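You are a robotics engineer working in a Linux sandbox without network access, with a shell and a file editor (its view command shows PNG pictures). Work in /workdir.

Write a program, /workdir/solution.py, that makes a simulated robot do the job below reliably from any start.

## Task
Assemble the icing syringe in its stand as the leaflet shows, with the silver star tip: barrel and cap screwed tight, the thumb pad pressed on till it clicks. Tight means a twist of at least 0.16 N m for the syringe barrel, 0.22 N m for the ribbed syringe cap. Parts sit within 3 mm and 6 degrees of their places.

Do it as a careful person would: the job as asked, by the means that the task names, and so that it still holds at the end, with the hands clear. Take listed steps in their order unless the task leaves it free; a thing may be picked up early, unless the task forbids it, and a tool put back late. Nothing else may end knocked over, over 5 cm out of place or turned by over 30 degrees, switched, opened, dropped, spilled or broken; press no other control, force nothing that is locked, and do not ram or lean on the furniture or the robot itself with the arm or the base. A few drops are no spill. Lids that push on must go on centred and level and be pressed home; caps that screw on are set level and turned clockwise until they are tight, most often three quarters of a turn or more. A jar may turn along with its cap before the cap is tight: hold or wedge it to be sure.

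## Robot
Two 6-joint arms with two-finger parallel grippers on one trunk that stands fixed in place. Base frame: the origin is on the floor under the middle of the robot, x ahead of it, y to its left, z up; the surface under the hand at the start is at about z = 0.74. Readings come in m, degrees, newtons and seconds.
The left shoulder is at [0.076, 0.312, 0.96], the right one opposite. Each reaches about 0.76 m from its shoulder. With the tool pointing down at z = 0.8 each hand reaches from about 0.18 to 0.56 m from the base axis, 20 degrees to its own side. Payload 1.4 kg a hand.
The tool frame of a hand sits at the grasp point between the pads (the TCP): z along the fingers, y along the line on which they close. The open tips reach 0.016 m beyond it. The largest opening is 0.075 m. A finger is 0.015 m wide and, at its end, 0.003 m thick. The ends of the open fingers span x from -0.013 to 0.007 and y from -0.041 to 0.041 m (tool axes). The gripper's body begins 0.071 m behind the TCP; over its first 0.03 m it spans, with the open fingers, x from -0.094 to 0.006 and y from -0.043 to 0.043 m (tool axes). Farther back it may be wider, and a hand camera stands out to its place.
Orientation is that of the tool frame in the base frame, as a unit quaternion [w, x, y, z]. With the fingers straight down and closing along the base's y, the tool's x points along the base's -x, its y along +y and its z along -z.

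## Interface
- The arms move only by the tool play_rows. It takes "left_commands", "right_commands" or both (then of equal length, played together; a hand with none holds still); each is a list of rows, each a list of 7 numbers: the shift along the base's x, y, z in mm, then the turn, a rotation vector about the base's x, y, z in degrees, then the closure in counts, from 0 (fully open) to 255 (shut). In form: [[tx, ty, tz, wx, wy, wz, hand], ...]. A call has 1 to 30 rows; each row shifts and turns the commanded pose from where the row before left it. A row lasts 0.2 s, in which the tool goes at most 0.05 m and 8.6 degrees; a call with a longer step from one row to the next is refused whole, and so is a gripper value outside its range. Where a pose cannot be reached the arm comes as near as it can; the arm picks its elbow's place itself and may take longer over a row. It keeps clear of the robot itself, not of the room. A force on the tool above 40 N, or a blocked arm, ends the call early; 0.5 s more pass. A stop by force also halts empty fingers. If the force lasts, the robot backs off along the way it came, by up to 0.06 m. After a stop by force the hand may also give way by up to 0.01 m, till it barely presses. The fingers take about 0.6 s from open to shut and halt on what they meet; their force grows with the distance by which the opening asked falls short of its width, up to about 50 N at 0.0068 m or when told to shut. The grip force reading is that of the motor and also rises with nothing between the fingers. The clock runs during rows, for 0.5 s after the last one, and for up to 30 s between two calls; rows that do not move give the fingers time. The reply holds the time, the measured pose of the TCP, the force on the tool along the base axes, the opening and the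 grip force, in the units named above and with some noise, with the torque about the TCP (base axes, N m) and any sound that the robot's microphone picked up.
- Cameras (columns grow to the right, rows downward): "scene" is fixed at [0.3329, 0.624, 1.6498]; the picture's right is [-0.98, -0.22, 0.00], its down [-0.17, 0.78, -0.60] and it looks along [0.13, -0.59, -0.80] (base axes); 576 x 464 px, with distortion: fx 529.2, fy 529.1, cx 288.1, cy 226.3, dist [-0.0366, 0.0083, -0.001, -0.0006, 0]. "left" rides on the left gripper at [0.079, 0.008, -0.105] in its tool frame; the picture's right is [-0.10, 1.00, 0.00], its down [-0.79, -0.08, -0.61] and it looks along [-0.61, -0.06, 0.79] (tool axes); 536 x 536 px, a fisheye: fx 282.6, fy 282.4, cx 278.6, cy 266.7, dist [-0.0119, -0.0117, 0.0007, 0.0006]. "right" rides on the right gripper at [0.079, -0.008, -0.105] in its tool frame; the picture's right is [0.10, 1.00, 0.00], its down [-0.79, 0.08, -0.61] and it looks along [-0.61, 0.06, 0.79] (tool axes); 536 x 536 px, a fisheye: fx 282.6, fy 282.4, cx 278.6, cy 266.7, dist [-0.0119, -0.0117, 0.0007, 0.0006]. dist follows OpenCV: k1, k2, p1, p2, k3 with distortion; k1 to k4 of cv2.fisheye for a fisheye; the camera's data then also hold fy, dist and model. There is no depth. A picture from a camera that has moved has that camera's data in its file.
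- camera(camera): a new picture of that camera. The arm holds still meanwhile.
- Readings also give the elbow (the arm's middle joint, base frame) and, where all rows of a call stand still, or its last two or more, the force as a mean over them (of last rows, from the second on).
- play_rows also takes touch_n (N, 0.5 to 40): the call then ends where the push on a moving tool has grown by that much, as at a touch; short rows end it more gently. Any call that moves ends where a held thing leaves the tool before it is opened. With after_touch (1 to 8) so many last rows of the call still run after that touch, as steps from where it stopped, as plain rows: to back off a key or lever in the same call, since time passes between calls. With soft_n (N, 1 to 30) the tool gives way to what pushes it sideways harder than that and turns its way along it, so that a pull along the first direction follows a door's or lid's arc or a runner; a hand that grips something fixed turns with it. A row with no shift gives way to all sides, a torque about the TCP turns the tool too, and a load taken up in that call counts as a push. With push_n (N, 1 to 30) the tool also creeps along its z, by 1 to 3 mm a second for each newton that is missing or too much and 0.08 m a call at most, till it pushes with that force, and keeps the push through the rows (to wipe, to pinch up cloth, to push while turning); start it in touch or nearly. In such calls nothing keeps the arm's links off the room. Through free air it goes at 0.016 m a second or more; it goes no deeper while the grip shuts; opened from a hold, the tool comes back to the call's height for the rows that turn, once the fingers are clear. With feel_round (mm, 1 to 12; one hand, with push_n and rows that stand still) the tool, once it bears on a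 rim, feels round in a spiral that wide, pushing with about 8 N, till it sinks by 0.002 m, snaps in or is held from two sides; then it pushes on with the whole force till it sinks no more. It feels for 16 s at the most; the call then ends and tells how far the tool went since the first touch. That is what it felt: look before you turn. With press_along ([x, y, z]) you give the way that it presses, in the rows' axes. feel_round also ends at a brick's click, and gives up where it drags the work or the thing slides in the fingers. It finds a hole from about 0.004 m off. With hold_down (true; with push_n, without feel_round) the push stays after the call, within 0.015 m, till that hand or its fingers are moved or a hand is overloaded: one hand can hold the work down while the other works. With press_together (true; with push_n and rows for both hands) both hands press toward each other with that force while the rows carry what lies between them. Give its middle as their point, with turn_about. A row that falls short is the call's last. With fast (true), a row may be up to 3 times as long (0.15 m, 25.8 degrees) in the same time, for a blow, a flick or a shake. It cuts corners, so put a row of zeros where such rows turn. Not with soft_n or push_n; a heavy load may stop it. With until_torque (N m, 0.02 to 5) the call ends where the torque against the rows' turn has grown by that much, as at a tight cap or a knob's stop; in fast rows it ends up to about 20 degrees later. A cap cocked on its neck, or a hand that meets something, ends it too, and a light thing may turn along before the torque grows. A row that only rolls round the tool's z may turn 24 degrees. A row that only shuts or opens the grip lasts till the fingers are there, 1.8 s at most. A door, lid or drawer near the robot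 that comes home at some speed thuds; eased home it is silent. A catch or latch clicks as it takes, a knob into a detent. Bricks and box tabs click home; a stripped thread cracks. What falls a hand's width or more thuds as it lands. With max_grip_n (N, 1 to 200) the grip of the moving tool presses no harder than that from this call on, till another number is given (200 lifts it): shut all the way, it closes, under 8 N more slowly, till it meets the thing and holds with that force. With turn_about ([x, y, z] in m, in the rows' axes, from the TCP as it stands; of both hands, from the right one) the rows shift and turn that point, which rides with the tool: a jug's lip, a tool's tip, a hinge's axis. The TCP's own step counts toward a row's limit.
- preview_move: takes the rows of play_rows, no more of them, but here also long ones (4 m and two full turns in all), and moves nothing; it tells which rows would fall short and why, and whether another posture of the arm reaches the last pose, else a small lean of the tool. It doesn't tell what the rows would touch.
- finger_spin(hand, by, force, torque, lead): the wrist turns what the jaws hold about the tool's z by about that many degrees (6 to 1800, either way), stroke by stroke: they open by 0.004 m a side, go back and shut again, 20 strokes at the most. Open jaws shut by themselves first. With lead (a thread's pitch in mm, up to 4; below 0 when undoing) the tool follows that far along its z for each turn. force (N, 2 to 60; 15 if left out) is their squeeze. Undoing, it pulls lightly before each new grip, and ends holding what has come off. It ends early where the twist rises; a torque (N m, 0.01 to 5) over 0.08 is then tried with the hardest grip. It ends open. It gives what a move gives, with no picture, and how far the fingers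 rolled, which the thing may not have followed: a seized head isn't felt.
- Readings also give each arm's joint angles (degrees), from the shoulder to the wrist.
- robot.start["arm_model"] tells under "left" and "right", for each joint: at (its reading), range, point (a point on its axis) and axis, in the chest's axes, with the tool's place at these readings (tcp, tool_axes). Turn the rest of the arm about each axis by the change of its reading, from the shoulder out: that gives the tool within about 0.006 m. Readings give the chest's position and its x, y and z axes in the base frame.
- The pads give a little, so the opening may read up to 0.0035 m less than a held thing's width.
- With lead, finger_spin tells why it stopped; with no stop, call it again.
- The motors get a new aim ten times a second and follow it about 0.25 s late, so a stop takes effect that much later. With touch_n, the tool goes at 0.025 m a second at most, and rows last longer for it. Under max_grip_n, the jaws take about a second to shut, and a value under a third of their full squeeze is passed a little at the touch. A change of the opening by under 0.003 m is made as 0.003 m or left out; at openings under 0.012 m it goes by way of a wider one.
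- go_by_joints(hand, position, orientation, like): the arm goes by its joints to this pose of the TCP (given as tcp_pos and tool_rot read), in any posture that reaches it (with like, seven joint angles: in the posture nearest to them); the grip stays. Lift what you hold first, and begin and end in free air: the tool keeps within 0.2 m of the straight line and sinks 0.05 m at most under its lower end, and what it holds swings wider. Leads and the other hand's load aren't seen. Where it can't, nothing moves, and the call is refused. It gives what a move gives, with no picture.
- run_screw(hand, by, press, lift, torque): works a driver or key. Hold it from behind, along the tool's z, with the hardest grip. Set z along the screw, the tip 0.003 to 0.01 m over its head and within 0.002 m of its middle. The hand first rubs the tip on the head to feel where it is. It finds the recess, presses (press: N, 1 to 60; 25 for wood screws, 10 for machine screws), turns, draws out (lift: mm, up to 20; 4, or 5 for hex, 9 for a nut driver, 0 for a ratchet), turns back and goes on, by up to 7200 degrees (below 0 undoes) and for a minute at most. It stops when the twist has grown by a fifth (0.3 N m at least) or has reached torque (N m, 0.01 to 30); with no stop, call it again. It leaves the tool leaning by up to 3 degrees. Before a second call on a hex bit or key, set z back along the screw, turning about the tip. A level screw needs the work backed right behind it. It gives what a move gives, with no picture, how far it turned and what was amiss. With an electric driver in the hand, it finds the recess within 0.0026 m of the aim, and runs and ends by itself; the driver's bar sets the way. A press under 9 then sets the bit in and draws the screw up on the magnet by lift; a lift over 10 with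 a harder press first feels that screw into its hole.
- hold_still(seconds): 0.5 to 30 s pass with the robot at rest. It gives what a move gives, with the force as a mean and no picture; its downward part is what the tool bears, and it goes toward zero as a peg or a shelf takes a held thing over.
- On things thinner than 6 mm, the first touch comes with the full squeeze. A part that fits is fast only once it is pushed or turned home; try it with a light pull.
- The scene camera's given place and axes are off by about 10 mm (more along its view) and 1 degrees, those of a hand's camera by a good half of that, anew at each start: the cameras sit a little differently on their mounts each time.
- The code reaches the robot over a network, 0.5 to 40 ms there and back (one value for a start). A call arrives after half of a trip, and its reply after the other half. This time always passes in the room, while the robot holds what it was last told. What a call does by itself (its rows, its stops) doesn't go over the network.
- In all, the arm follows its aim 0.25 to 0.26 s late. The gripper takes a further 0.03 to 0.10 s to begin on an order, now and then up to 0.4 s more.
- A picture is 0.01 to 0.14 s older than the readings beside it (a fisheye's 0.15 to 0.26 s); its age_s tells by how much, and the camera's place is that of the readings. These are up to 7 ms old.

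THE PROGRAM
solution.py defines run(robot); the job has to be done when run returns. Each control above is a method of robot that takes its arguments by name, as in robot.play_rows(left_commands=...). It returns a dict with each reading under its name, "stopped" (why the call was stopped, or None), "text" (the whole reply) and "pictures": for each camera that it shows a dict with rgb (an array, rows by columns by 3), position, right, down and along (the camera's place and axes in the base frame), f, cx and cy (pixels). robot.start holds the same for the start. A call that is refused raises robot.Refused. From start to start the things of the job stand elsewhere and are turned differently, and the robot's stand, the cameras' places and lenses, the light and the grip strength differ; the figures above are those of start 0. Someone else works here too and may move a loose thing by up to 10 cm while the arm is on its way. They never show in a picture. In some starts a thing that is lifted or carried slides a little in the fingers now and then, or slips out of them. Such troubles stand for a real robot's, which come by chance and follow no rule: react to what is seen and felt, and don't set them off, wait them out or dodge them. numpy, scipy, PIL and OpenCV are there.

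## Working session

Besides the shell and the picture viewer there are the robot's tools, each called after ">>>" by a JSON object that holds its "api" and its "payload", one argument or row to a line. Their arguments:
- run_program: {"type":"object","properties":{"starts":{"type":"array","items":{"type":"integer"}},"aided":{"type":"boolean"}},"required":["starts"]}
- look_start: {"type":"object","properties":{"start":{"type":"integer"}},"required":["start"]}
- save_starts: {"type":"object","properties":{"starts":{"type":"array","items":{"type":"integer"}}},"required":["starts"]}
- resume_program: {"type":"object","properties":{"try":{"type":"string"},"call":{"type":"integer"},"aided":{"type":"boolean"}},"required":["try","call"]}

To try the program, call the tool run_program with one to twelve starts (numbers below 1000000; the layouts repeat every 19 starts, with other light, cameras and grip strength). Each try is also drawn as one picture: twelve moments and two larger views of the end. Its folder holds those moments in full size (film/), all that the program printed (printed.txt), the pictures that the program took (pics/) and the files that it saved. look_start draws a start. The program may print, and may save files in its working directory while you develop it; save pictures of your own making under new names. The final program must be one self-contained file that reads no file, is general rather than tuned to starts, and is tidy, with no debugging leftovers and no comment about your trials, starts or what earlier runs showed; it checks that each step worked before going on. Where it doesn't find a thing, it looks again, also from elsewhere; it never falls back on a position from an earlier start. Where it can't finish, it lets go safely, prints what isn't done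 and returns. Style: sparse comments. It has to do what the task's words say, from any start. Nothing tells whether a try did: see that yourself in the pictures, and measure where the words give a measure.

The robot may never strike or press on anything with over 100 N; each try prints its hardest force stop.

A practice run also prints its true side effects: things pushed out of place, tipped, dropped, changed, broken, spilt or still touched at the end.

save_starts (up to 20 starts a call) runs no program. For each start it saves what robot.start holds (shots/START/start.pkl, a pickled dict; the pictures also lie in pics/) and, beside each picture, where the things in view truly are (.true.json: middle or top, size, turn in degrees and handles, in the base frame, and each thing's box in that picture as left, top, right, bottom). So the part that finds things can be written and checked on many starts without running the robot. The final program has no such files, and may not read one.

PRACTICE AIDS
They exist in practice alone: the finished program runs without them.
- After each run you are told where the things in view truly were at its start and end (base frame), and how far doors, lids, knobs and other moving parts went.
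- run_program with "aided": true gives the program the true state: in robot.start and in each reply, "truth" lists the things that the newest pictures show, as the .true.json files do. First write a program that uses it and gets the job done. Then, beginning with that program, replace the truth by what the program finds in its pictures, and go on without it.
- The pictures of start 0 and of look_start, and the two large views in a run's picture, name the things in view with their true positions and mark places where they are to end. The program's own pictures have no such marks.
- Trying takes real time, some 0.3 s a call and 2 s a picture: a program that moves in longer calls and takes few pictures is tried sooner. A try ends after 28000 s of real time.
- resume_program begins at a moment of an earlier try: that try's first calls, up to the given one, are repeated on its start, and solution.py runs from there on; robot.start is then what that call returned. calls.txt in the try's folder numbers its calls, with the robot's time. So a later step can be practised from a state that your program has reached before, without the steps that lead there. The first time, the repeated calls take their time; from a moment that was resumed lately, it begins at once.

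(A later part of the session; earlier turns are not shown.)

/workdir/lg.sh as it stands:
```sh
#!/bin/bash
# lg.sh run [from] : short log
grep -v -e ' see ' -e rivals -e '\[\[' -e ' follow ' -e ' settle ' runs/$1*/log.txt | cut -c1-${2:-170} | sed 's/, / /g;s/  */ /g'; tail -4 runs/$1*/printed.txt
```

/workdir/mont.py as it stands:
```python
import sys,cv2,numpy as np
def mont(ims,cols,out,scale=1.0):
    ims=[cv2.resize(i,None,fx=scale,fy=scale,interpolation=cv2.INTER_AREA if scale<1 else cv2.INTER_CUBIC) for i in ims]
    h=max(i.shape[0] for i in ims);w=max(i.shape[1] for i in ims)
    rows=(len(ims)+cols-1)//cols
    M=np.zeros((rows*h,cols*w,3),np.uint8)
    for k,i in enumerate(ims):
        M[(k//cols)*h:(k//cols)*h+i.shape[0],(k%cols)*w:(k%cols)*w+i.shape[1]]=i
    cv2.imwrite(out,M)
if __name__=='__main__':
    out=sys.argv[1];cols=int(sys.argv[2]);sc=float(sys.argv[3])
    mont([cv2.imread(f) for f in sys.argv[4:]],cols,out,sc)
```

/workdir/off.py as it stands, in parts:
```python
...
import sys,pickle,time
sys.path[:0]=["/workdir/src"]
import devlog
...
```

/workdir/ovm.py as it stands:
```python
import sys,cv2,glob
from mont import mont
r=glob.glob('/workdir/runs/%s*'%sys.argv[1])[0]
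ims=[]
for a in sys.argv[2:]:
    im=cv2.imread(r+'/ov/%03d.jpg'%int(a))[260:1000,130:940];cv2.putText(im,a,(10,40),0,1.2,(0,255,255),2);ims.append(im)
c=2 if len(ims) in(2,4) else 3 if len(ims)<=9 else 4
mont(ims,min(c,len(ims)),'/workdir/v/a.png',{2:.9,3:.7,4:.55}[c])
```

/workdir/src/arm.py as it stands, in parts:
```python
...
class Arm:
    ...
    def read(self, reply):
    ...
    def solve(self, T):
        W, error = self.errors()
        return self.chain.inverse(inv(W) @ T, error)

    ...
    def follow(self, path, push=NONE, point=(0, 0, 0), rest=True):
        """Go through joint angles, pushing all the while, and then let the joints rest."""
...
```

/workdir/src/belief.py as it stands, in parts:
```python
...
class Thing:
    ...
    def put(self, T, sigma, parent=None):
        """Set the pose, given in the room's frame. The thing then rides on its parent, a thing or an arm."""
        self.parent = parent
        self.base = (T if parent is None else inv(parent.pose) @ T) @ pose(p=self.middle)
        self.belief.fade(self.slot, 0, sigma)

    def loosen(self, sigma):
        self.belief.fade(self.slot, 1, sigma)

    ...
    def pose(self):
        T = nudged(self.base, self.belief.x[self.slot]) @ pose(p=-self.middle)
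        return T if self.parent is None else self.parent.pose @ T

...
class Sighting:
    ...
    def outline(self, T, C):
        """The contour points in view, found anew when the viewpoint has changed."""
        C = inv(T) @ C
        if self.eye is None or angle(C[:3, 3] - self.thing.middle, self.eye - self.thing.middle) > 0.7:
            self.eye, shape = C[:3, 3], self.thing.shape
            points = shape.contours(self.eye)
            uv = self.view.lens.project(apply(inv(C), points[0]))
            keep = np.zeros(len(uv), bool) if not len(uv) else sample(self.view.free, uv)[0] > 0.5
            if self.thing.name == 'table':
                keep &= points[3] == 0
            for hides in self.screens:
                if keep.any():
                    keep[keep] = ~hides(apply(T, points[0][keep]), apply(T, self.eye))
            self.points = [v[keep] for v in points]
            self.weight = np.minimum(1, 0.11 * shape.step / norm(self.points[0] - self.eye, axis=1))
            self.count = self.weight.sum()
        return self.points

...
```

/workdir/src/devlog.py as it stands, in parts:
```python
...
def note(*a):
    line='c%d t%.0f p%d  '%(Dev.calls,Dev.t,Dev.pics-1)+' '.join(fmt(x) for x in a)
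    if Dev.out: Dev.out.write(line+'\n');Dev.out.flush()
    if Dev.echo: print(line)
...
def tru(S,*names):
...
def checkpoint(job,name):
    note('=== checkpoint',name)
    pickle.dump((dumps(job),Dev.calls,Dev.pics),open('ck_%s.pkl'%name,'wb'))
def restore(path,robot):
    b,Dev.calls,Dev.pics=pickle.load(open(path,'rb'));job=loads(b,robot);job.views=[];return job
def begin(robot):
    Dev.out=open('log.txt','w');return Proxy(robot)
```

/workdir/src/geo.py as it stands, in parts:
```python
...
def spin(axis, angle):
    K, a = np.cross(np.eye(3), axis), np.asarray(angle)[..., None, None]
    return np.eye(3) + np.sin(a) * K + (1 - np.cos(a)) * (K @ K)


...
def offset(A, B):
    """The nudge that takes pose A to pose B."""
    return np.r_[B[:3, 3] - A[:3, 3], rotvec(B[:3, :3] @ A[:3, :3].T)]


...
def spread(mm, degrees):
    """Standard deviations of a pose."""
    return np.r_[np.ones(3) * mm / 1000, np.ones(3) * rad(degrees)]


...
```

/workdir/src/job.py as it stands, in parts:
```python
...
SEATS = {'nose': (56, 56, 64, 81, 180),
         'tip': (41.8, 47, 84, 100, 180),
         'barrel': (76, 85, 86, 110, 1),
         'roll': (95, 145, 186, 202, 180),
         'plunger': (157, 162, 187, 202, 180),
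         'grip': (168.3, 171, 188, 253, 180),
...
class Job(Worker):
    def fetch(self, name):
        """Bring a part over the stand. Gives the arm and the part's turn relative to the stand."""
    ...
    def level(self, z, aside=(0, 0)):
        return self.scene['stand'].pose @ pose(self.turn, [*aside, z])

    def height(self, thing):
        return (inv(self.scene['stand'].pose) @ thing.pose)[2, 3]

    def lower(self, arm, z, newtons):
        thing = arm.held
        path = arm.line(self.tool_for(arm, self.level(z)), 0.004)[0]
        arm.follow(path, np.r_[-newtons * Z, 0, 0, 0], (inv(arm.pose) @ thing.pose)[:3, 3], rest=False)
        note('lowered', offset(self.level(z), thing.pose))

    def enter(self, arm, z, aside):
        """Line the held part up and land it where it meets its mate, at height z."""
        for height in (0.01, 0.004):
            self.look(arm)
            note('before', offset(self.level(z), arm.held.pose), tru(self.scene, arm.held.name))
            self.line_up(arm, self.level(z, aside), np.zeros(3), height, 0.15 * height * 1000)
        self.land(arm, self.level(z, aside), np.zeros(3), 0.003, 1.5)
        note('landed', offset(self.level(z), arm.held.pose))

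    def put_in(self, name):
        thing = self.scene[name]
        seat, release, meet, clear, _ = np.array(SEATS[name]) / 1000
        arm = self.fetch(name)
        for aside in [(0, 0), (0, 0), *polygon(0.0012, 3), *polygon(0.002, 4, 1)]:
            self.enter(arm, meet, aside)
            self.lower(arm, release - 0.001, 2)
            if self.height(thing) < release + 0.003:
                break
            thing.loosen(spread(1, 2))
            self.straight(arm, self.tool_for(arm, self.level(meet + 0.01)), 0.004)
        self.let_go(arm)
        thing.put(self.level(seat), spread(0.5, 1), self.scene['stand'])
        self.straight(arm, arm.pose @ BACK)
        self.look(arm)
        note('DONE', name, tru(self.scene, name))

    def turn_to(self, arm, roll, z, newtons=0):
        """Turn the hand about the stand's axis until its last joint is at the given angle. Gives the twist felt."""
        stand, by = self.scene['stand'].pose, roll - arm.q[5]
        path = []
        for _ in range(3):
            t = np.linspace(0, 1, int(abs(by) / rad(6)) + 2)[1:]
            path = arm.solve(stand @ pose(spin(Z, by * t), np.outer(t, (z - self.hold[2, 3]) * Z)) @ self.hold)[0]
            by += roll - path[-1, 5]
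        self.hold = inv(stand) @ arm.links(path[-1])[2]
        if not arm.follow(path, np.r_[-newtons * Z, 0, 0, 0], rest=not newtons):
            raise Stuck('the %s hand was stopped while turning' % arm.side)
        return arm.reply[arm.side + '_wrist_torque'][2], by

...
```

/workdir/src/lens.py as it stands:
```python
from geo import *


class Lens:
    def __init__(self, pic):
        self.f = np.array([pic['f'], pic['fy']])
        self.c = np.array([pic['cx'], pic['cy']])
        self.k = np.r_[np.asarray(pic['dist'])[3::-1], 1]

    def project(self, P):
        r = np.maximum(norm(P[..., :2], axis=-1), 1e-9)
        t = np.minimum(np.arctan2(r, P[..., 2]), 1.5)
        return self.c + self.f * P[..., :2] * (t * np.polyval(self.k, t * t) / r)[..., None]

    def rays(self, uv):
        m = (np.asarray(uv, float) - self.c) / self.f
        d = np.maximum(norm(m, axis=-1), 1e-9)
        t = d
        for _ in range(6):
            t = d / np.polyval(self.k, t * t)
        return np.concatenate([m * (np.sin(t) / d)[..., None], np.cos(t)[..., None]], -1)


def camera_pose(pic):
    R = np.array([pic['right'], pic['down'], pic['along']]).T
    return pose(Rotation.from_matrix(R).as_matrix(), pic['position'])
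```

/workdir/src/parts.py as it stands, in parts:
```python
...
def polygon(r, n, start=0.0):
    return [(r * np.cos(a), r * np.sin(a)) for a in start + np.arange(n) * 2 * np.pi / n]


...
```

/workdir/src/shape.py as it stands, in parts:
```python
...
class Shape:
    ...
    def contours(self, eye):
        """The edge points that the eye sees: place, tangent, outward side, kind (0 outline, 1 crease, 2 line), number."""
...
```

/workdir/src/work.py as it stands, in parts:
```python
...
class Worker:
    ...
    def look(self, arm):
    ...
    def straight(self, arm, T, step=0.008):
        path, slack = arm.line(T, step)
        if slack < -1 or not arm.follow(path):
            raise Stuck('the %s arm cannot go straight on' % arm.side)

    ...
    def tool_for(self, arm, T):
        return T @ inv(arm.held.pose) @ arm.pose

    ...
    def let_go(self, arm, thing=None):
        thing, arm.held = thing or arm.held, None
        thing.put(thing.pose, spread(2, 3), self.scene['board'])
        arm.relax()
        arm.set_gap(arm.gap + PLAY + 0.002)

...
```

```bash
cd /workdir && ./lg.sh 031
```

```text
c133 t0 p42 before [-3.4 0.1 22.1 | -0.4 0.3 -0.1] barrel true [ -2. 1. 163.] yaw -53 tilt 1 believed [-2.9 0.9 164.1]
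c135 t237 p43 before [1.3 2.9 8.7 | 1.1 -1.0 0.3] barrel true [ 1. 2. 150.] yaw -52 tilt 1 believed [0.3 2.2 150.7]
c143 t244 p43 landed [-0.9 -0.6 -1.2 | -0.2 0.2 -0.6]
c144 t246 p43 turned 39.4 0.05 0 [0.1 -0.9 -0.2 | 0.0 -0.3 0.7] barrel true [ 0. 0. 141.] yaw -91 tilt 0 believed [0.1 -0.4 140.8]
c145 t248 p43 turned 74.9 0.1 0.025 [-1.0 0.6 0.0 | 0.3 -0.0 1.0] barrel true [ 1. 0. 141.] yaw -127 tilt 0 believed [-1.0 1.3 140.7]
c150 t259 p44 regrip [0.1 0.3 0.5 | 0.1 0.4 -0.2] barrel true [ 0. 0. 141.] yaw -127 tilt 0 believed [-0.1 -0.0 141.1]
c152 t263 p44 turned 111.1 0.09 0 [0.1 -0.9 0.1 | -0.2 0.2 0.4] barrel true [ 0. 1. 140.] yaw -162 tilt 1 believed [-0.1 -0.0 141.1]
c153 t266 p44 turned 149.3 0.06 -0.015 [-0.2 -0.2 0.0 | -0.2 0.3 0.6] barrel true [ 0. 1. 140.] yaw -200 tilt 1 believed [-0.1 -0.0 141.1]
c154 t268 p44 turned 188.9 0.11 0.02 [0.1 -0.4 0.1 | -0.4 -0.0 0.6] barrel true [ 0. 1. 140.] yaw -239 tilt 1 believed [-0.1 -0.0 141.1]
c155 t270 p44 turned 228.7 0.07 -0.01 [0.5 0.1 0.6 | 0.3 0.1 0.7] barrel true [ 1. 0. 139.] yaw -279 tilt 0 believed [-0.1 -0.0 141.1]
c156 t272 p44 turned 266.6 0.09 0 [0.9 -0.1 0.4 | -0.2 -0.3 0.8] barrel true [ 1. 0. 139.] yaw 43 tilt 0 believed [-0.1 -0.0 141.1]
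c157 t274 p44 turned 302.1 0.09 0 [-0.8 1.2 0.4 | 0.2 0.2 1.1] barrel true [ 1. 0. 139.] yaw 8 tilt 0 believed [-0.1 -0.0 141.1]
c162 t285 p45 regrip [-0.4 0.5 -0.0 | 0.1 -0.1 -0.0] barrel true [ 0. 0. 139.] yaw 8 tilt 0 believed [-0.1 -0.1 139.0]
c164 t289 p45 turned 338.3 0.09 0 [-0.2 -0.2 -0.7 | -0.0 0.1 0.5] barrel true [ 1. 0. 138.] yaw -28 tilt 0 believed [-0.1 -0.1 139.0]
c165 t291 p45 turned 376.4 0.08 -0.01 [-0.2 -0.6 -0.6 | -0.2 0.1 0.6] barrel true [ 0. 0. 138.] yaw -66 tilt 0 believed [-0.1 -0.1 139.0]
c166 t293 p45 turned 416.1 0.07 -0.02 [-0.1 -0.2 -0.5 | -0.2 0.1 0.5] barrel true [ 0. 0. 138.] yaw -106 tilt 0 believed [-0.1 -0.1 139.0]
c167 t295 p45 turned 455.9 0.07 -0.015 [0.3 -0.3 0.2 | 0.2 -0.1 0.6] barrel true [ 0. 0. 137.] yaw -145 tilt 0 believed [-0.1 -0.1 139.0]
c168 t297 p45 turned 493.9 0.1 0.01 [-0.1 -0.2 -0.1 | 0.2 -0.3 0.7] barrel true [ 0. 0. 137.] yaw -183 tilt 1 believed [-0.1 -0.1 139.0]
c169 t299 p45 turned 529.5 0.08 -0.005 [-1.8 0.7 -0.1 | 0.3 -0.4 1.0] barrel true [ 0. 0. 137.] yaw -219 tilt 1 believed [-0.1 -0.1 139.0]
c174 t310 p46 regrip [0.1 0.6 -0.4 | -0.1 0.1 -0.3] barrel true [ 0. 0. 137.] yaw -219 tilt 0 believed [-0.0 -0.1 137.3]
c176 t314 p46 turned 565.9 0.08 0 [-0.3 -0.2 -1.0 | -0.4 0.2 0.3] barrel true [ 0. 0. 137.] yaw -254 tilt 0 believed [-0.0 -0.1 137.3]
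c177 t316 p46 turned 604.3 0.06 -0.02 [-0.4 -0.4 -1.0 | -0.2 0.4 0.3] barrel true [ 0. 0. 136.] yaw -293 tilt 0 believed [-0.0 -0.1 137.3]
c178 t318 p46 turned 644.1 0.08 0 [-0.1 -0.5 -1.2 | -0.5 0.2 0.4] barrel true [ 0. 0. 136.] yaw 28 tilt 0 believed [-0.0 -0.1 137.3]
c179 t321 p46 turned 684 0.06 -0.02 [0.4 0.1 -0.4 | 0.1 0.2 0.7] barrel true [ 1. 0. 136.] yaw -12 tilt 0 believed [-0.0 -0.1 137.3]
c180 t323 p46 turned 721.9 0.1 0.02 [0.2 0.0 -0.8 | -0.1 -0.3 0.5] barrel true [ 0. 0. 135.] yaw -50 tilt 0 believed [-0.0 -0.1 137.3]
c181 t325 p46 turned 757.6 0.06 -0.02 [-1.6 1.1 -0.6 | 0.5 0.1 0.3] barrel true [ 0. 0. 135.] yaw -86 tilt 0 believed [-0.0 -0.1 137.3]
c186 t336 p47 regrip [0.2 0.8 -0.2 | -0.1 -0.1 -0.1] barrel true [ 0. 0. 135.] yaw -86 tilt 0 believed [-0.1 -0.1 135.4]
c188 t340 p47 turned 793.9 0.11 0.03 [-0.5 -0.5 -0.9 | -0.2 0.3 0.8] barrel true [ 1. 0. 135.] yaw -121 tilt 0 believed [-0.1 -0.1 135.4]
c189 t342 p47 turned 831.7 0.09 0.01 [-0.3 -0.6 -0.5 | -0.6 0.1 0.9] barrel true [ 0. 0. 134.] yaw -159 tilt 0 believed [-0.1 -0.1 135.4]
c190 t344 p47 turned 871.2 0.08 0 [-0.8 -0.7 -0.9 | 0.1 0.5 0.7] barrel true [ 1. 0. 134.] yaw -199 tilt 0 believed [-0.1 -0.1 135.4]
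c191 t346 p47 turned 910.7 0.07 -0.01 [-0.4 -0.5 -0.4 | -0.2 -0.1 0.7] barrel true [ 0. 0. 134.] yaw -238 tilt 0 believed [-0.1 -0.1 135.4]
c192 t348 p47 turned 948.9 0.1 0.02 [-1.0 -0.1 -0.4 | 0.4 -0.0 0.7] barrel true [ 0. 0. 133.] yaw -276 tilt 0 believed [-0.1 -0.1 135.4]
c193 t350 p47 turned 984.4 0.11 0.03 [-1.3 0.5 -0.5 | 0.2 -0.0 1.2] barrel true [ 0. 0. 133.] yaw 49 tilt 0 believed [-0.1 -0.1 135.4]
c198 t361 p48 regrip [-0.3 -0.4 -0.9 | -0.0 -0.1 0.2] barrel true [ 0. 0. 133.] yaw 48 tilt 0 believed [-0.3 0.1 133.5]
c200 t365 p48 turned 1020 0.1 0.02 [-0.6 -1.3 -1.5 | -0.2 0.3 0.5] barrel true [ 0. 0. 133.] yaw 13 tilt 0 believed [-0.3 0.1 133.5]
c201 t367 p48 turned 1058 0.1 0.015 [-0.5 -1.0 -1.3 | -0.3 0.1 0.8] barrel true [ 0. 0. 133.] yaw -25 tilt 0 believed [-0.3 0.1 133.5]
c202 t369 p48 turned 1098 0.63 0.54 [-0.4 -2.4 -1.1 | -0.5 0.5 3.9] barrel true [ 0. 0. 132.] yaw -55 tilt 0 believed [-0.3 0.1 133.5]
c206 t374 p49 barrel true [ 0. 0. 132.] yaw -55 tilt 0 believed [-0.4 0.0 132.2]
c206 t374 p49 === checkpoint barrel
c206 t374 p49 pick roll left 1.376 beta 24 [-0.0041 0. 0.0457]
c215 t391 p52 at grasp [1.0 0.2 1.8 | 0.0 -0.3 -0.2]
c225 t399 p52 settled [-1.4 1.2 -0.8 | -0.2 -0.1 0.2]
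c226 t401 p52 gap 0.0281 0.032 9.8
c228 t403 p53 in hand [-1.4 0.0 -0.1 | -0.0 0.1 0.0] gap 0.026
c228 t403 p53 place False 2.68
c232 t414 p55 above [-1.9 1.8 2.9 | 0.5 0.3 0.2]
c233 t416 p55 down [-1.3 1.1 -1.1 | 0.1 0.2 0.1]
c237 t420 p56 left [-1.3 0.7 -0.2 | 0.1 -0.5 0.1]
c237 t420 p56 pick roll left 1.351 beta 24 [-0.0041 0. 0.0457]
c243 t426 p59 at grasp [0.2 -0.7 0.2 | -0.1 -0.4 -0.1]
c243 t426 p59 settled [0.2 -0.7 0.2 | -0.1 -0.4 -0.1]
c244 t428 p59 gap 0.0273 0.032 13
c246 t430 p60 in hand [0.9 0.0 -0.1 | 0.0 0.4 0.0] gap 0.0258
c246 t430 p60 place False 2.68
c250 t436 p62 above [-4.4 4.1 2.9 | 0.9 0.6 0.3]
c251 t438 p62 down [-1.6 1.5 -1.4 | 0.0 0.4 0.2]
c255 t442 p63 left [-2.5 1.4 -0.6 | -0.1 -0.3 0.1]
c255 t442 p63 pick roll left 1.36 beta 24 [-0.0039 0.0011 0.0457]
c262 t450 p66 at grasp [2.2 -0.7 1.1 | -0.1 -0.4 -0.1]
c266 t453 p66 settled [-0.2 -0.6 0.9 | 0.2 -0.1 -0.3]
c267 t455 p66 gap 0.0279 0.032 11.2
c269 t457 p67 in hand [0.7 0.0 0.7 | 0.0 -0.1 0.0] gap 0.0256
c269 t457 p67 place False 2.676
c273 t462 p69 above [-1.0 1.8 4.3 | 1.2 -0.1 0.3]
c274 t464 p69 down [-1.9 0.7 -1.2 | 0.4 0.3 0.0]
c278 t468 p70 left [-2.6 0.4 -0.5 | -0.2 -0.0 0.3]
c278 t468 p70 pick roll left 1.359 beta 24 [-0.0035 0.002 0.0457]
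c285 t476 p73 at grasp [1.7 -1.0 -0.1 | 0.0 -0.2 -0.2]
c287 t478 p73 settled [-0.2 0.6 -0.6 | 0.3 0.3 -0.1]
c288 t480 p73 gap 0.0271 0.032 4.9
c290 t482 p74 in hand [-0.9 -0.0 -0.2 | -0.0 -0.4 -0.0] gap 0.0269
c290 t482 p74 place False 2.677
c294 t487 p76 above [-1.4 -0.4 4.3 | -0.1 0.3 0.2]
c295 t489 p76 down [-2.6 0.9 -1.1 | -0.1 0.3 0.0]
c299 t493 p77 left [-2.9 0.5 -0.6 | -0.3 0.2 -0.2]
c299 t493 p77 pick roll left 1.359 beta 24 [-0.0035 0.002 0.0457]
c305 t499 p80 at grasp [2.5 -1.4 0.8 | -0.2 -0.1 0.0]
c309 t502 p80 settled [1.4 -1.0 0.4 | -0.1 0.2 -0.1]
c310 t504 p80 gap 0.0277 0.032 2.7
c312 t506 p81 in hand [1.4 0.4 0.1 | -0.6 0.2 0.3] gap 0.0277
c312 t506 p81 place True 1.778
c314 t515 p81 === checkpoint overroll
c315 t515 p82 roll true [ -3. -3. 230.] yaw -218 tilt 0 believed [-2.7 -0.9 230.8]
```

```bash
cd /workdir && python ovm.py 031 52 53 81 82; grep -i -e sound -e TEXT runs/031*/log.txt | head; cat runs/031*/printed.txt | tail -5
```

```text
(no output)
```

View /workdir/v/a.png

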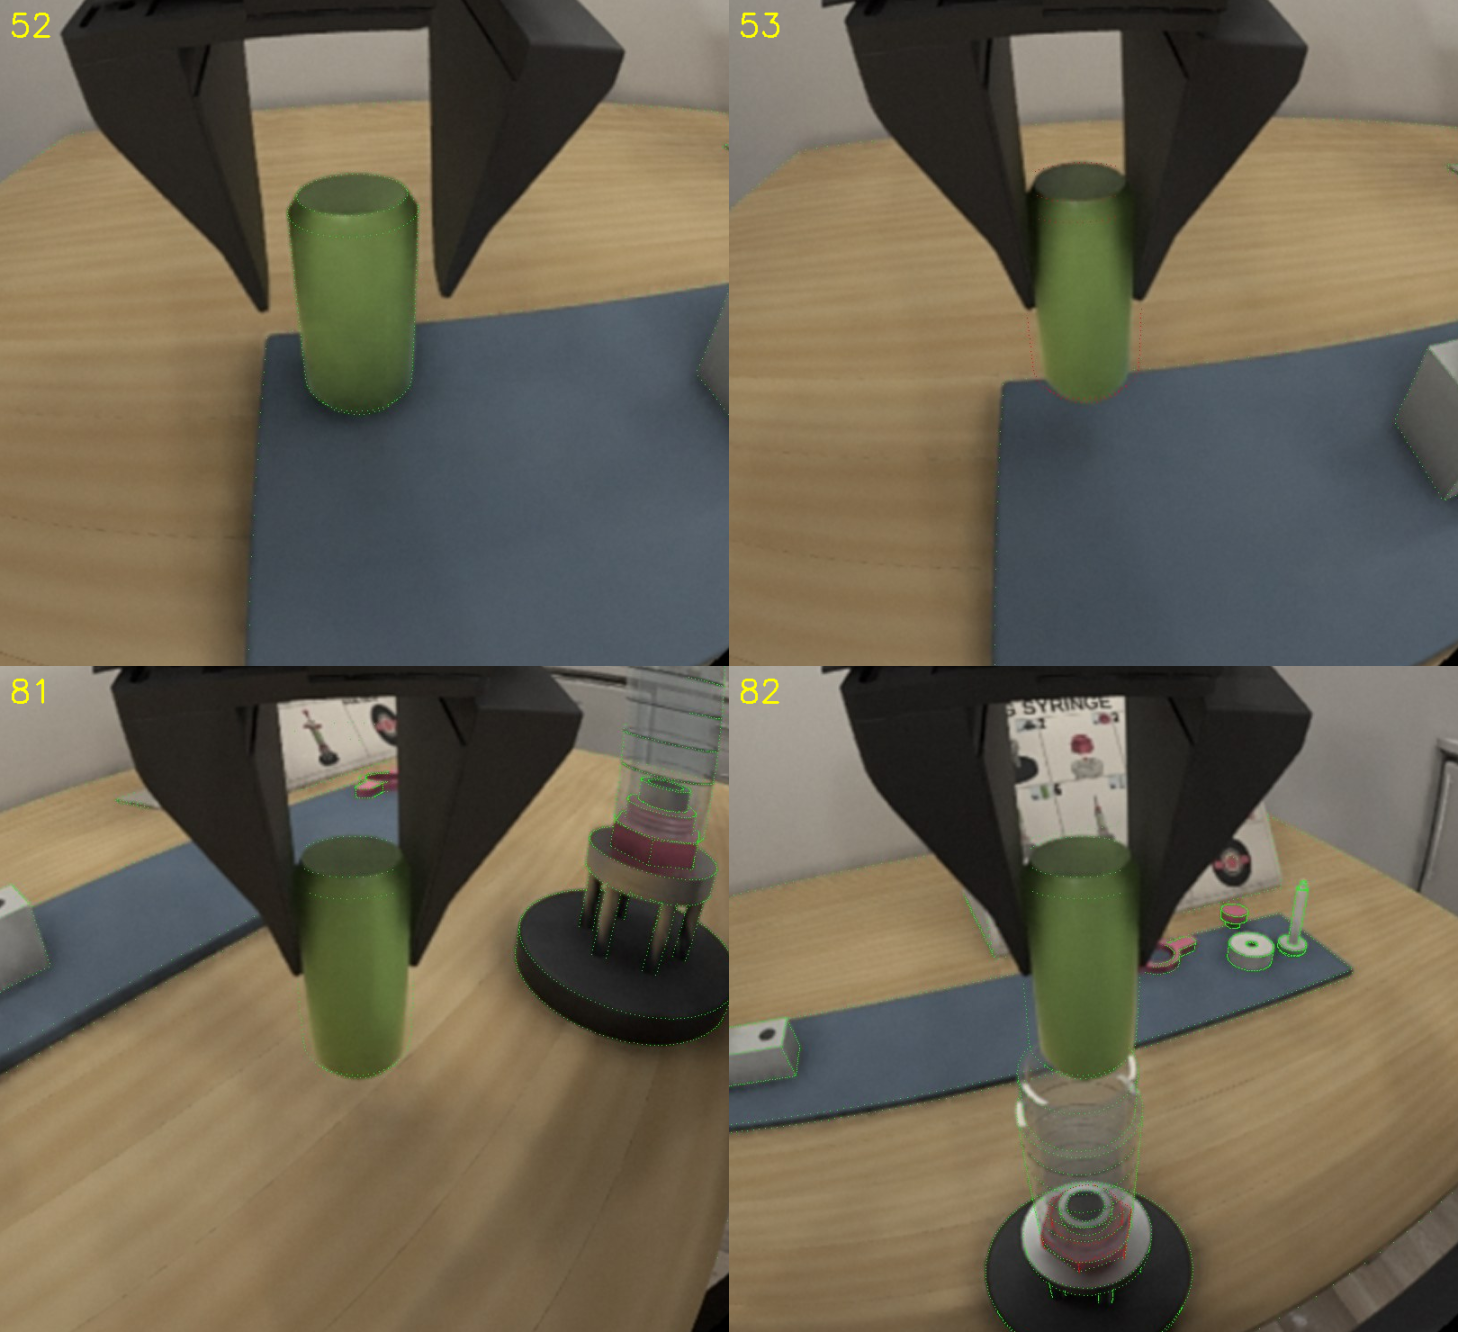

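```bash
cd /workdir && cat src/shape.py src/view.py
```

```text
from geo import *


class Shape:
    """A solid of turned and extruded pieces (given in mm): its edges, and a voxel grid for what it hides."""

    def __init__(self, turned=(), prisms=(), cuts=(), lines=(), step=1.5, voxel=0.5, clear=False):
        self.step, self.voxel, self.clear = step, voxel, clear
        self.creases, self.cones = [], []
        for profile, *at in turned:
            self._turn(np.array(profile, float), np.array([*(at[0] if at else (0, 0)), 0.0]))
        for outline, z0, z1 in prisms:
            self._extrude(np.array(outline, float), z0, z1, 1)
        for outline, z0, z1 in cuts:
            self._extrude(np.array(outline, float), z0, z1, -1)
        for r, z in lines:
            e = self._circle(r)
            self._add(r * e + z * Z, np.cross(Z, e), e, e, 2)
        P, tangent, n1, n2, kind, edge = map(np.concatenate, zip(*self.creases))
        self.cones = np.array(self.cones).reshape(-1, 8) / ([1000] * 5 + [1] * 3)
        self.box = np.array([P.min(0), P.max(0)]) / 1000
        self._fill(turned, prisms, cuts)
        P, e = P / 1000, 0.0015 * voxel
        real = np.where(kind == 1, self.holds(P + e * unit(n1 - n2)) & self.holds(P + e * unit(n2 - n1)),
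                        self.holds(P - e * (n1 + n2)))
        self.P, self.tangent, self.n1, self.n2, self.kind, self.edge = (v[real] for v in (P, tangent, n1, n2, kind, edge))
        self._hollow()

    def _circle(self, r):
        a = np.linspace(0, 2 * np.pi, max(12, int(2 * np.pi * r / self.step)), endpoint=False)
        return np.stack([np.cos(a), np.sin(a), 0 * a], -1)

    def _add(self, P, tangent, n1, n2, kind):
        one = np.ones(len(P), int)
        self.creases.append([P, tangent + 0 * P, n1 + 0 * P, n2 + 0 * P, kind * one, len(self.creases) * one])

    def _turn(self, profile, at):
        d = np.roll(profile, -1, 0) - profile
        normals = unit(d[:, ::-1] * [1, -1])
        for i, (r, z) in enumerate(profile):
            a, b = normals[i - 1], normals[i]
            if r > 0:
                e = self._circle(r)
                self._add(at + r * e + z * Z, np.cross(Z, e), a[0] * e + a[1] * Z, b[0] * e + b[1] * Z,
                          int(a[0] * b[1] < a[1] * b[0]))
            n = int(norm(d[i]) / self.step) if b[0] > 0.2 else 0
            for t in (np.arange(n) + 0.5) / max(n, 1):
                self.cones.append([*at, *(profile[i] + t * d[i]), *b, len(self.creases) - 1])

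    def _extrude(self, outline, z0, z1, side):
        d = np.roll(outline, -1, 0) - outline
        normals = side * unit(np.c_[d[:, 1], -d[:, 0], 0 * d[:, 0]])
        for i, corner in enumerate(outline):
            n = max(1, int(norm(d[i]) / self.step))
            P = np.c_[corner + np.outer((np.arange(n) + 0.5) / n, d[i]), np.zeros(n)]
            self._add(P + z1 * Z, unit([*d[i], 0]), normals[i], Z, 0)
            self._add(P + z0 * Z, unit([*d[i], 0]), normals[i], -side * Z, int(side < 0))
            n = int((z1 - z0) / self.step)
            P = np.r_[corner, 0] + np.outer(z0 + (np.arange(n) + 0.5) / max(n, 1) * (z1 - z0), Z)
            self._add(P, Z, normals[i - 1], normals[i], int(side * np.cross(normals[i - 1], normals[i])[2] < 0))

    def _fill(self, turned, prisms, cuts):
        self.low, high = self.box * 1000 + [[-2 * self.voxel], [2 * self.voxel]]
        x, y, z = (np.arange(a, b, self.voxel) + self.voxel / 2 for a, b in zip(self.low, high))
        grid = np.zeros((len(x), len(y), len(z)), bool)
        for profile, *at in turned:
            cx, cy = at[0] if at else (0, 0)
            r = np.round(np.hypot(x[:, None] - cx, y - cy) * 10).astype(int)
            section = np.zeros((r.max() + 1, 10 * int(z[-1] - z[0] + 2)), np.uint8)
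            cv2.fillPoly(section, [np.int32(np.round((np.array(profile)[:, ::-1] - [z[0], 0]) * 10))], 1)
            grid |= (section[:, np.round((z - z[0]) * 10).astype(int)] > 0)[r]
        for pieces, value in ((prisms, True), (cuts, False)):
            for outline, z0, z1 in pieces:
                plan = np.zeros(grid.shape[:2], np.uint8)
                corners = (np.array(outline)[:, ::-1] - [y[0], x[0]]) / self.voxel
                cv2.fillPoly(plan, [np.int32(np.round(corners * 16))], 1, shift=4)
                grid[(plan > 0)[..., None] & (z > z0) & (z < z1)] = value
        self.grid = grid

    def _hollow(self):
        grid, self.grid = self.grid, ndimage.binary_erosion(self.grid)
        skin = (np.argwhere(grid & ~self.grid) + 0.5) * self.voxel + self.low
        self.skin = np.random.default_rng(0).permutation(skin)[:3000] / 1000

    def holds(self, P):
        i = np.clip(((P * 1000 - self.low) / self.voxel).astype(np.int32), 0, np.array(self.grid.shape) - 1)
        return self.grid[i[..., 0], i[..., 1], i[..., 2]]

    def hides(self, P, eye):
        """Which of the points this solid hides from the eye."""
        d = unit(eye - P) + 1e-12
        a, b = (self.box[:, None] - P) / d
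        near = np.maximum(np.minimum(a, b).max(1), 0.002 * self.voxel)
        far = np.minimum(np.maximum(a, b).min(1), norm(eye - P, axis=1))
        hit = near < far
        t = near[hit, None] + (far - near)[hit, None] * np.linspace(0, 1, 40) ** 1.3
        hit[hit] = self.holds(P[hit, None] + t[..., None] * d[hit, None]).any(1)
        return hit

    def contours(self, eye):
        """The edge points that the eye sees: place, tangent, outward side, kind (0 outline, 1 crease, 2 line), number."""
        to = unit(eye - self.P)
        f1, f2 = np.sum(to * self.n1, 1), np.sum(to * self.n2, 1)
        outline = (self.kind == 0) & (f1 * f2 < 0)
        crease = (np.minimum(f1, f2) > 0) & (np.sum(self.n1 * self.n2, 1) < 0.9)
        keep = outline | crease | ((self.kind == 2) & (f1 > 0.25))
        at, (r, z, nr, nz, number) = self.cones[:, :3], self.cones[:, 3:].T
        e = eye - at
        cos = (r * nr - nz * (e[:, 2] - z)) / (nr * np.maximum(np.hypot(e[:, 0], e[:, 1]), 1e-6))
        found = [(self.P[keep], self.tangent[keep], (self.n1 + self.n2)[keep],
                  np.where(self.kind == 2, 2, ~outline)[keep], self.edge[keep])]
        for side in (-1, 1):
            a = np.arctan2(e[:, 1], e[:, 0]) + side * np.arccos(np.clip(cos, -1, 1))
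            out = np.stack([np.cos(a), np.sin(a), 0 * a], -1)
            cone = (at + r[:, None] * out + np.outer(z, Z), np.outer(nr, Z) - nz[:, None] * out,
                    nr[:, None] * out + np.outer(nz, Z), np.zeros(len(a), int), 1000 + number.astype(int))
            found.append([v[abs(cos) < 1] for v in cone])
        found = [np.concatenate(v) for v in zip(*found)]
        seen = ~self.hides(found[0], eye) & ~self.holds(found[0] + unit(found[2]) * 0.003 * self.voxel)
        return [v[seen] for v in found]
from shape import *
from lens import *

TONES = np.float32([[1 / 3, 1.22, 0.71], [1 / 3, 0, -1.42], [1 / 3, -1.22, 0.71]])


def sample(image, uv):
    uv = np.float32(uv).reshape(-1, *uv.shape[-2:])
    return cv2.remap(image, uv[..., 0], uv[..., 1], cv2.INTER_LINEAR, borderMode=cv2.BORDER_REPLICATE)


class View:
    def __init__(self, pic):
        self.lens = Lens(pic)
        self.rgb = pic['rgb']
        self.image = cv2.GaussianBlur(np.float32(pic['rgb']), (0, 0), 0.6)
        self.cast = np.zeros(3, np.float32)
        self.cues = {}
        v, u = np.indices(self.image.shape[:2])
        self.free = np.float32(np.hypot(u - self.lens.c[0], v - self.lens.c[1]) < 290)
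        self.free[:2] = self.free[-2:] = self.free[:, :2] = self.free[:, -2:] = 0

    def project(self, P):
        return self.lens.project(apply(inv(self.pose), P))

    def cue(self, colour):
        """How well each pixel fits a named colour, from 0 to 1. Odd is whatever is neither board nor table."""
        if not self.cues:
            r, g, b = np.moveaxis(np.log(self.image + 12) - self.cast, 2, 0)
            u, w = r - g, b - g
            self.cues = dict(blue=ramp(w - u, -0.02, 0.12) * ramp(u, 0.1, 0) * ramp(g, 3.7, 4.0),
                             wood=ramp(u - w, 0.2, 0.3) * ramp(u, -0.02, 0.05) * ramp(u, 0.33, 0.23),
                             pink=ramp(u, 0.22, 0.38) * ramp(w, -0.25, -0.1),
                             green=ramp(u, 0.03, -0.05) * ramp(w, -0.18, -0.33),
                             white=ramp(u - w, 0.33, 0.22) * ramp(u - w, -0.14, -0.04) * ramp(abs(u), 0.2, 0.12)
                             * ramp(g, 4.2, 4.55), odd=1)
            tone = cv2.GaussianBlur(np.dstack([u, w, g]), (0, 0), 0.8)
            for ground, usual in (('blue', [-0.11, 0.1, 4.5]), ('wood', [0.13, -0.26, 5.0])):
                bare = tone[::3, ::3][(self.cues[ground] * self.free)[::3, ::3] > 0.9]
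                d = tone - np.float32(np.median(bare, 0) if len(bare) > 100 else usual)
                self.cues['odd'] *= np.maximum.reduce([ramp(np.hypot(d[..., 0], d[..., 1]), 0.04, 0.1),
                                                       ramp(d[..., 2], 0.25, 0.4), ramp(d[..., 2], -0.6, -0.9)])
        return self.cues.get(colour)

    def grain(self):
        """Edge strength and direction (as a doubled angle), blurred to allow for a coarse search."""
        if 'grain' not in self.cues:
            log = np.log(self.image + 25)
            gx, gy = (cv2.Sobel(log, -1, *d, scale=0.125) for d in ((1, 0), (0, 1)))
            size = np.sqrt(np.mean(gx * gx + gy * gy, 2))
            field = np.dstack([np.mean(gx * gx - gy * gy, 2), np.mean(2 * gx * gy, 2)])
            self.cues['grain'] = cv2.GaussianBlur(field / (size * (size + 0.04) + 1e-6)[..., None], (0, 0), 1.5)
        return self.cues['grain']

    def frame(self, C, contours):
        """Contour points as pixels, with their outward direction and their pixel shift per metre of motion."""
        P, tangent, out = contours[:3]
        probes = P + np.concatenate([np.stack([0 * P, tangent, out]), 0 * P + np.eye(3)[:, None]]) * 1e-4
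        uv = self.lens.project(apply(inv(C), probes))
        across = unit(uv[1] - uv[0])[:, ::-1] * [1, -1]
        across *= np.where(np.sum(across * (uv[2] - uv[0]), 1) < 0, -1, 1)[:, None]
        return uv[0], across, np.sum((uv[3:] - uv[0]) * across, -1).T / 1e-4

    def edges(self, C, contours, reach, cue=None):
        """Look across each contour point for its edge. C is the camera's pose in the points' frame.
        Gives the points, the pixel shift per metre of their motion, the shift found and how sure it is."""
        uv, across, gain = self.frame(C, contours)
        along, kind = across[:, ::-1] * [1, -1], contours[3]
        h = 0.5 if reach < 7 else 1.0
        s = np.arange(-np.ceil(reach) - 2, np.ceil(reach) + 2.01, h)
        line = uv[:, None] + s[:, None] * across[:, None]
        left, middle, right = (sample(self.image, line + k * along[:, None]) @ TONES for k in (-1.2, 0, 1.2))
        profile = (left + middle + right) / 3
        level = ndimage.uniform_filter1d(profile[..., 0], int(8 / h) + 1, axis=1) + 25
        strength = np.sqrt(np.gradient(profile, h, axis=1) ** 2 @ np.ones(3, np.float32)) / level
        askew = np.sqrt((right - left) ** 2 @ np.ones(3, np.float32)) / 2.4 / level
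        if np.any(kind == 2):
            ridge = ndimage.gaussian_filter1d(profile[..., 0], 0.9 / h, axis=1, order=2) / h ** 2 / level
            strength = np.where(kind[:, None] == 2, 2.5 * np.maximum(ridge, 0), strength)
        merit = strength / (strength + 0.06) / (1 + (2 * askew / (strength + 0.01)) ** 4)
        if cue is not None:
            c, k = sample(cue, line), int(2 / h)
            inside, outside = np.roll(c, k, 1), np.roll(c, -k, 1)
            merit *= np.where(kind[:, None] == 0, (0.15 + 0.85 * inside) * (1 - 0.7 * outside), 0.6)
        peak = (strength > np.roll(strength, 1, 1)) & (strength >= np.roll(strength, -1, 1)) & (abs(s) <= reach)
        merit *= peak * (sample(self.free, line) > 0.99)
        i = np.argmax(merit * np.exp(-(s / reach) ** 2), 1).clip(1, len(s) - 2)
        n = np.arange(len(uv))
        a, b, c = (strength[n, i + k] for k in (-1, 0, 1))
        shift = s[i] + h * np.clip(0.5 * (a - c) / np.minimum(a - 2 * b + c, -1e-9), -1, 1)
        return contours[0], gain, shift, merit[n, i]


def normal_equations(rows, shift, weight, reach):
    """Robust least squares of edge shifts: the information matrix and vector."""
    weight = weight / (1 + (shift / (0.4 * reach)) ** 2) / (0.5 * reach) ** 2
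    return rows.T @ (rows * weight[:, None]), rows.T @ (weight * shift)
```

```bash
cd /workdir && python - <<'E'
s=open('/workdir/src/job.py').read()
a=s.index("    def put_in(self");b=s.index("    def turn_to(")
s=s[:a]+'''    def wriggle(self, arm, z):
        """Twist the held part to and fro under a light push, so that it finds its way in."""
        turns = spin(Z, rad([7, 14, 20, 14, 7, 0, -7, -14, -20, -14, -7, 0]))
        path = arm.solve(self.tool_for(arm, self.level(z) @ pose(turns)))[0]
        arm.follow(path, np.r_[-1.5 * Z, 0, 0, 0], (inv(arm.pose) @ arm.held.pose)[:3, 3], rest=False)
        note('wriggled', offset(self.level(z), arm.held.pose), tru(self.scene, arm.held.name))

    def descend(self, arm, z):
        """Lower the held part in short steps. Tells whether it got to height z."""
        aim = self.height(arm.held)
        while True:
            aim = max(aim - 0.005, z)
            self.lower(arm, aim, 0)
            if self.height(arm.held) > aim + 0.0025:
                self.wriggle(arm, self.height(arm.held) - 0.002)
                if self.height(arm.held) > aim + 0.0025:
                    return False
            if aim == z:
                return True

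    def put_in(self, name, arm=None):
        thing = self.scene[name]
        seat, release, meet, clear, _ = np.array(SEATS[name]) / 1000
        arm = arm or self.fetch(name)
        for aside in [(0, 0), (0, 0), *polygon(0.0012, 3), *polygon(0.002, 4, 1)]:
            self.enter(arm, meet, aside)
            if self.descend(arm, release):
                break
            thing.loosen(spread(1, 2))
            self.straight(arm, self.tool_for(arm, self.level(meet + 0.01)), 0.004)
        self.look(arm)
        self.let_go(arm)
        thing.put(self.level(seat), spread(0.5, 1), self.scene['stand'])
        self.straight(arm, arm.pose @ BACK)
        self.look(arm)
        note('DONE', name, tru(self.scene, name))

'''+s[b:]
s=s.replace("note('lowered', offset(self.level(z), thing.pose))","note('lowered', z, offset(self.level(z), thing.pose), arm.force[2], tru(self.scene, thing.name))")
s=s.replace("note('landed', offset(self.level(z), arm.held.pose))","note('landed', offset(self.level(z), arm.held.pose), tru(self.scene, arm.held.name))")
open('/workdir/src/job.py','w').write(s)
s=open('/workdir/src/belief.py').read()
s=s.replace('''            points = shape.contours(self.eye)
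''','''            points = shape.contours(self.eye)
            if self.thing.name == 'roll' and hasattr(self.thing.parent, 'gap'):
                across = (inv(T) @ self.thing.parent.pose)[:3, 1]
                points[0] = points[0] - np.outer(points[0] @ across, across) * max(0.98 - self.thing.parent.gap / 0.032, 0)
''')
open('/workdir/src/belief.py','w').write(s)
E
cat > solution.py <<'E'
import sys,os
os.environ['OMP_NUM_THREADS']=os.environ['OPENBLAS_NUM_THREADS']='1'
sys.path[:0]=['/workdir/src']
from devlog import *
from job import *
def run(robot):
    robot=begin(robot)
    w=restore('/workdir/runs/031_start1/ck_overroll.pkl',robot);w.__class__=Job
    arm=w.scene.arms[0];w.scene['roll'].loosen(spread(1.5,1))
    w.put_in('roll',arm);checkpoint(w,'roll')
    arm=w.fetch('plunger');checkpoint(w,'overplunger')
    w.put_in('plunger',arm);checkpoint(w,'plunger')
    arm=w.fetch('grip');checkpoint(w,'overgrip')
    w.look(arm)
E
```

```text
(no output)
```

>>> {"api": "resume_program", "payload": {
  "try": "runs/031_start1",
  "call": 314,
  "aided": true
}}

```text
start 1: the program ran to its end; ended at 778 s after 204 calls; force stops 0; side effects: syringe grip is still touched; picture: runs/032_start1/film.png
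truly, at the start (base frame, m): syringe stand middle [0.507, 0.015, 0.782], turned -179.0 degrees; six-sided syringe nose middle [0.573, 0.199, 0.765], turned 12.0 degrees; collared star tip middle [0.477, 0.221, 0.776], turned 9.0 degrees; chilled buttercream roll middle [0.562, 0.369, 0.781], turned -111.0 degrees; syringe plunger middle [0.515, -0.355, 0.792], turned 176.0 degrees; winged finger grip middle [0.559, -0.204, 0.754], turned -79.0 degrees; syringe barrel middle [0.46, 0.32, 0.772], turned 109.0 degrees; ribbed syringe cap middle [0.522, -0.3, 0.758], turned -90.0 degrees; thumb pad middle [0.59, -0.324, 0.76], turned -45.0 degrees; collared plain tip middle [0.522, 0.237, 0.781], turned -90.0 degrees
truly, at the end (base frame, m): syringe stand middle [0.276, -0.026, 0.772], turned 121.0 degrees; six-sided syringe nose middle [0.276, -0.026, 0.811], turned -59.0 degrees; collared star tip middle [0.276, -0.027, 0.808], turned -144.0 degrees; chilled buttercream roll middle [0.277, -0.025, 0.866], turned -92.0 degrees; syringe plunger middle [0.277, -0.026, 0.939], turned -153.0 degrees; winged finger grip middle [0.274, -0.028, 0.995], turned 106.0 degrees; syringe barrel middle [0.276, -0.026, 0.872], turned 68.0 degrees; ribbed syringe cap middle [0.522, -0.3, 0.758], turned -90.0 degrees; thumb pad middle [0.59, -0.324, 0.76], turned -45.0 degrees; collared plain tip middle [0.522, 0.237, 0.78], turned -90.0 degrees; syringe parts board middle [0.522, 0.0, 0.763], turned -90.0 degrees
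```

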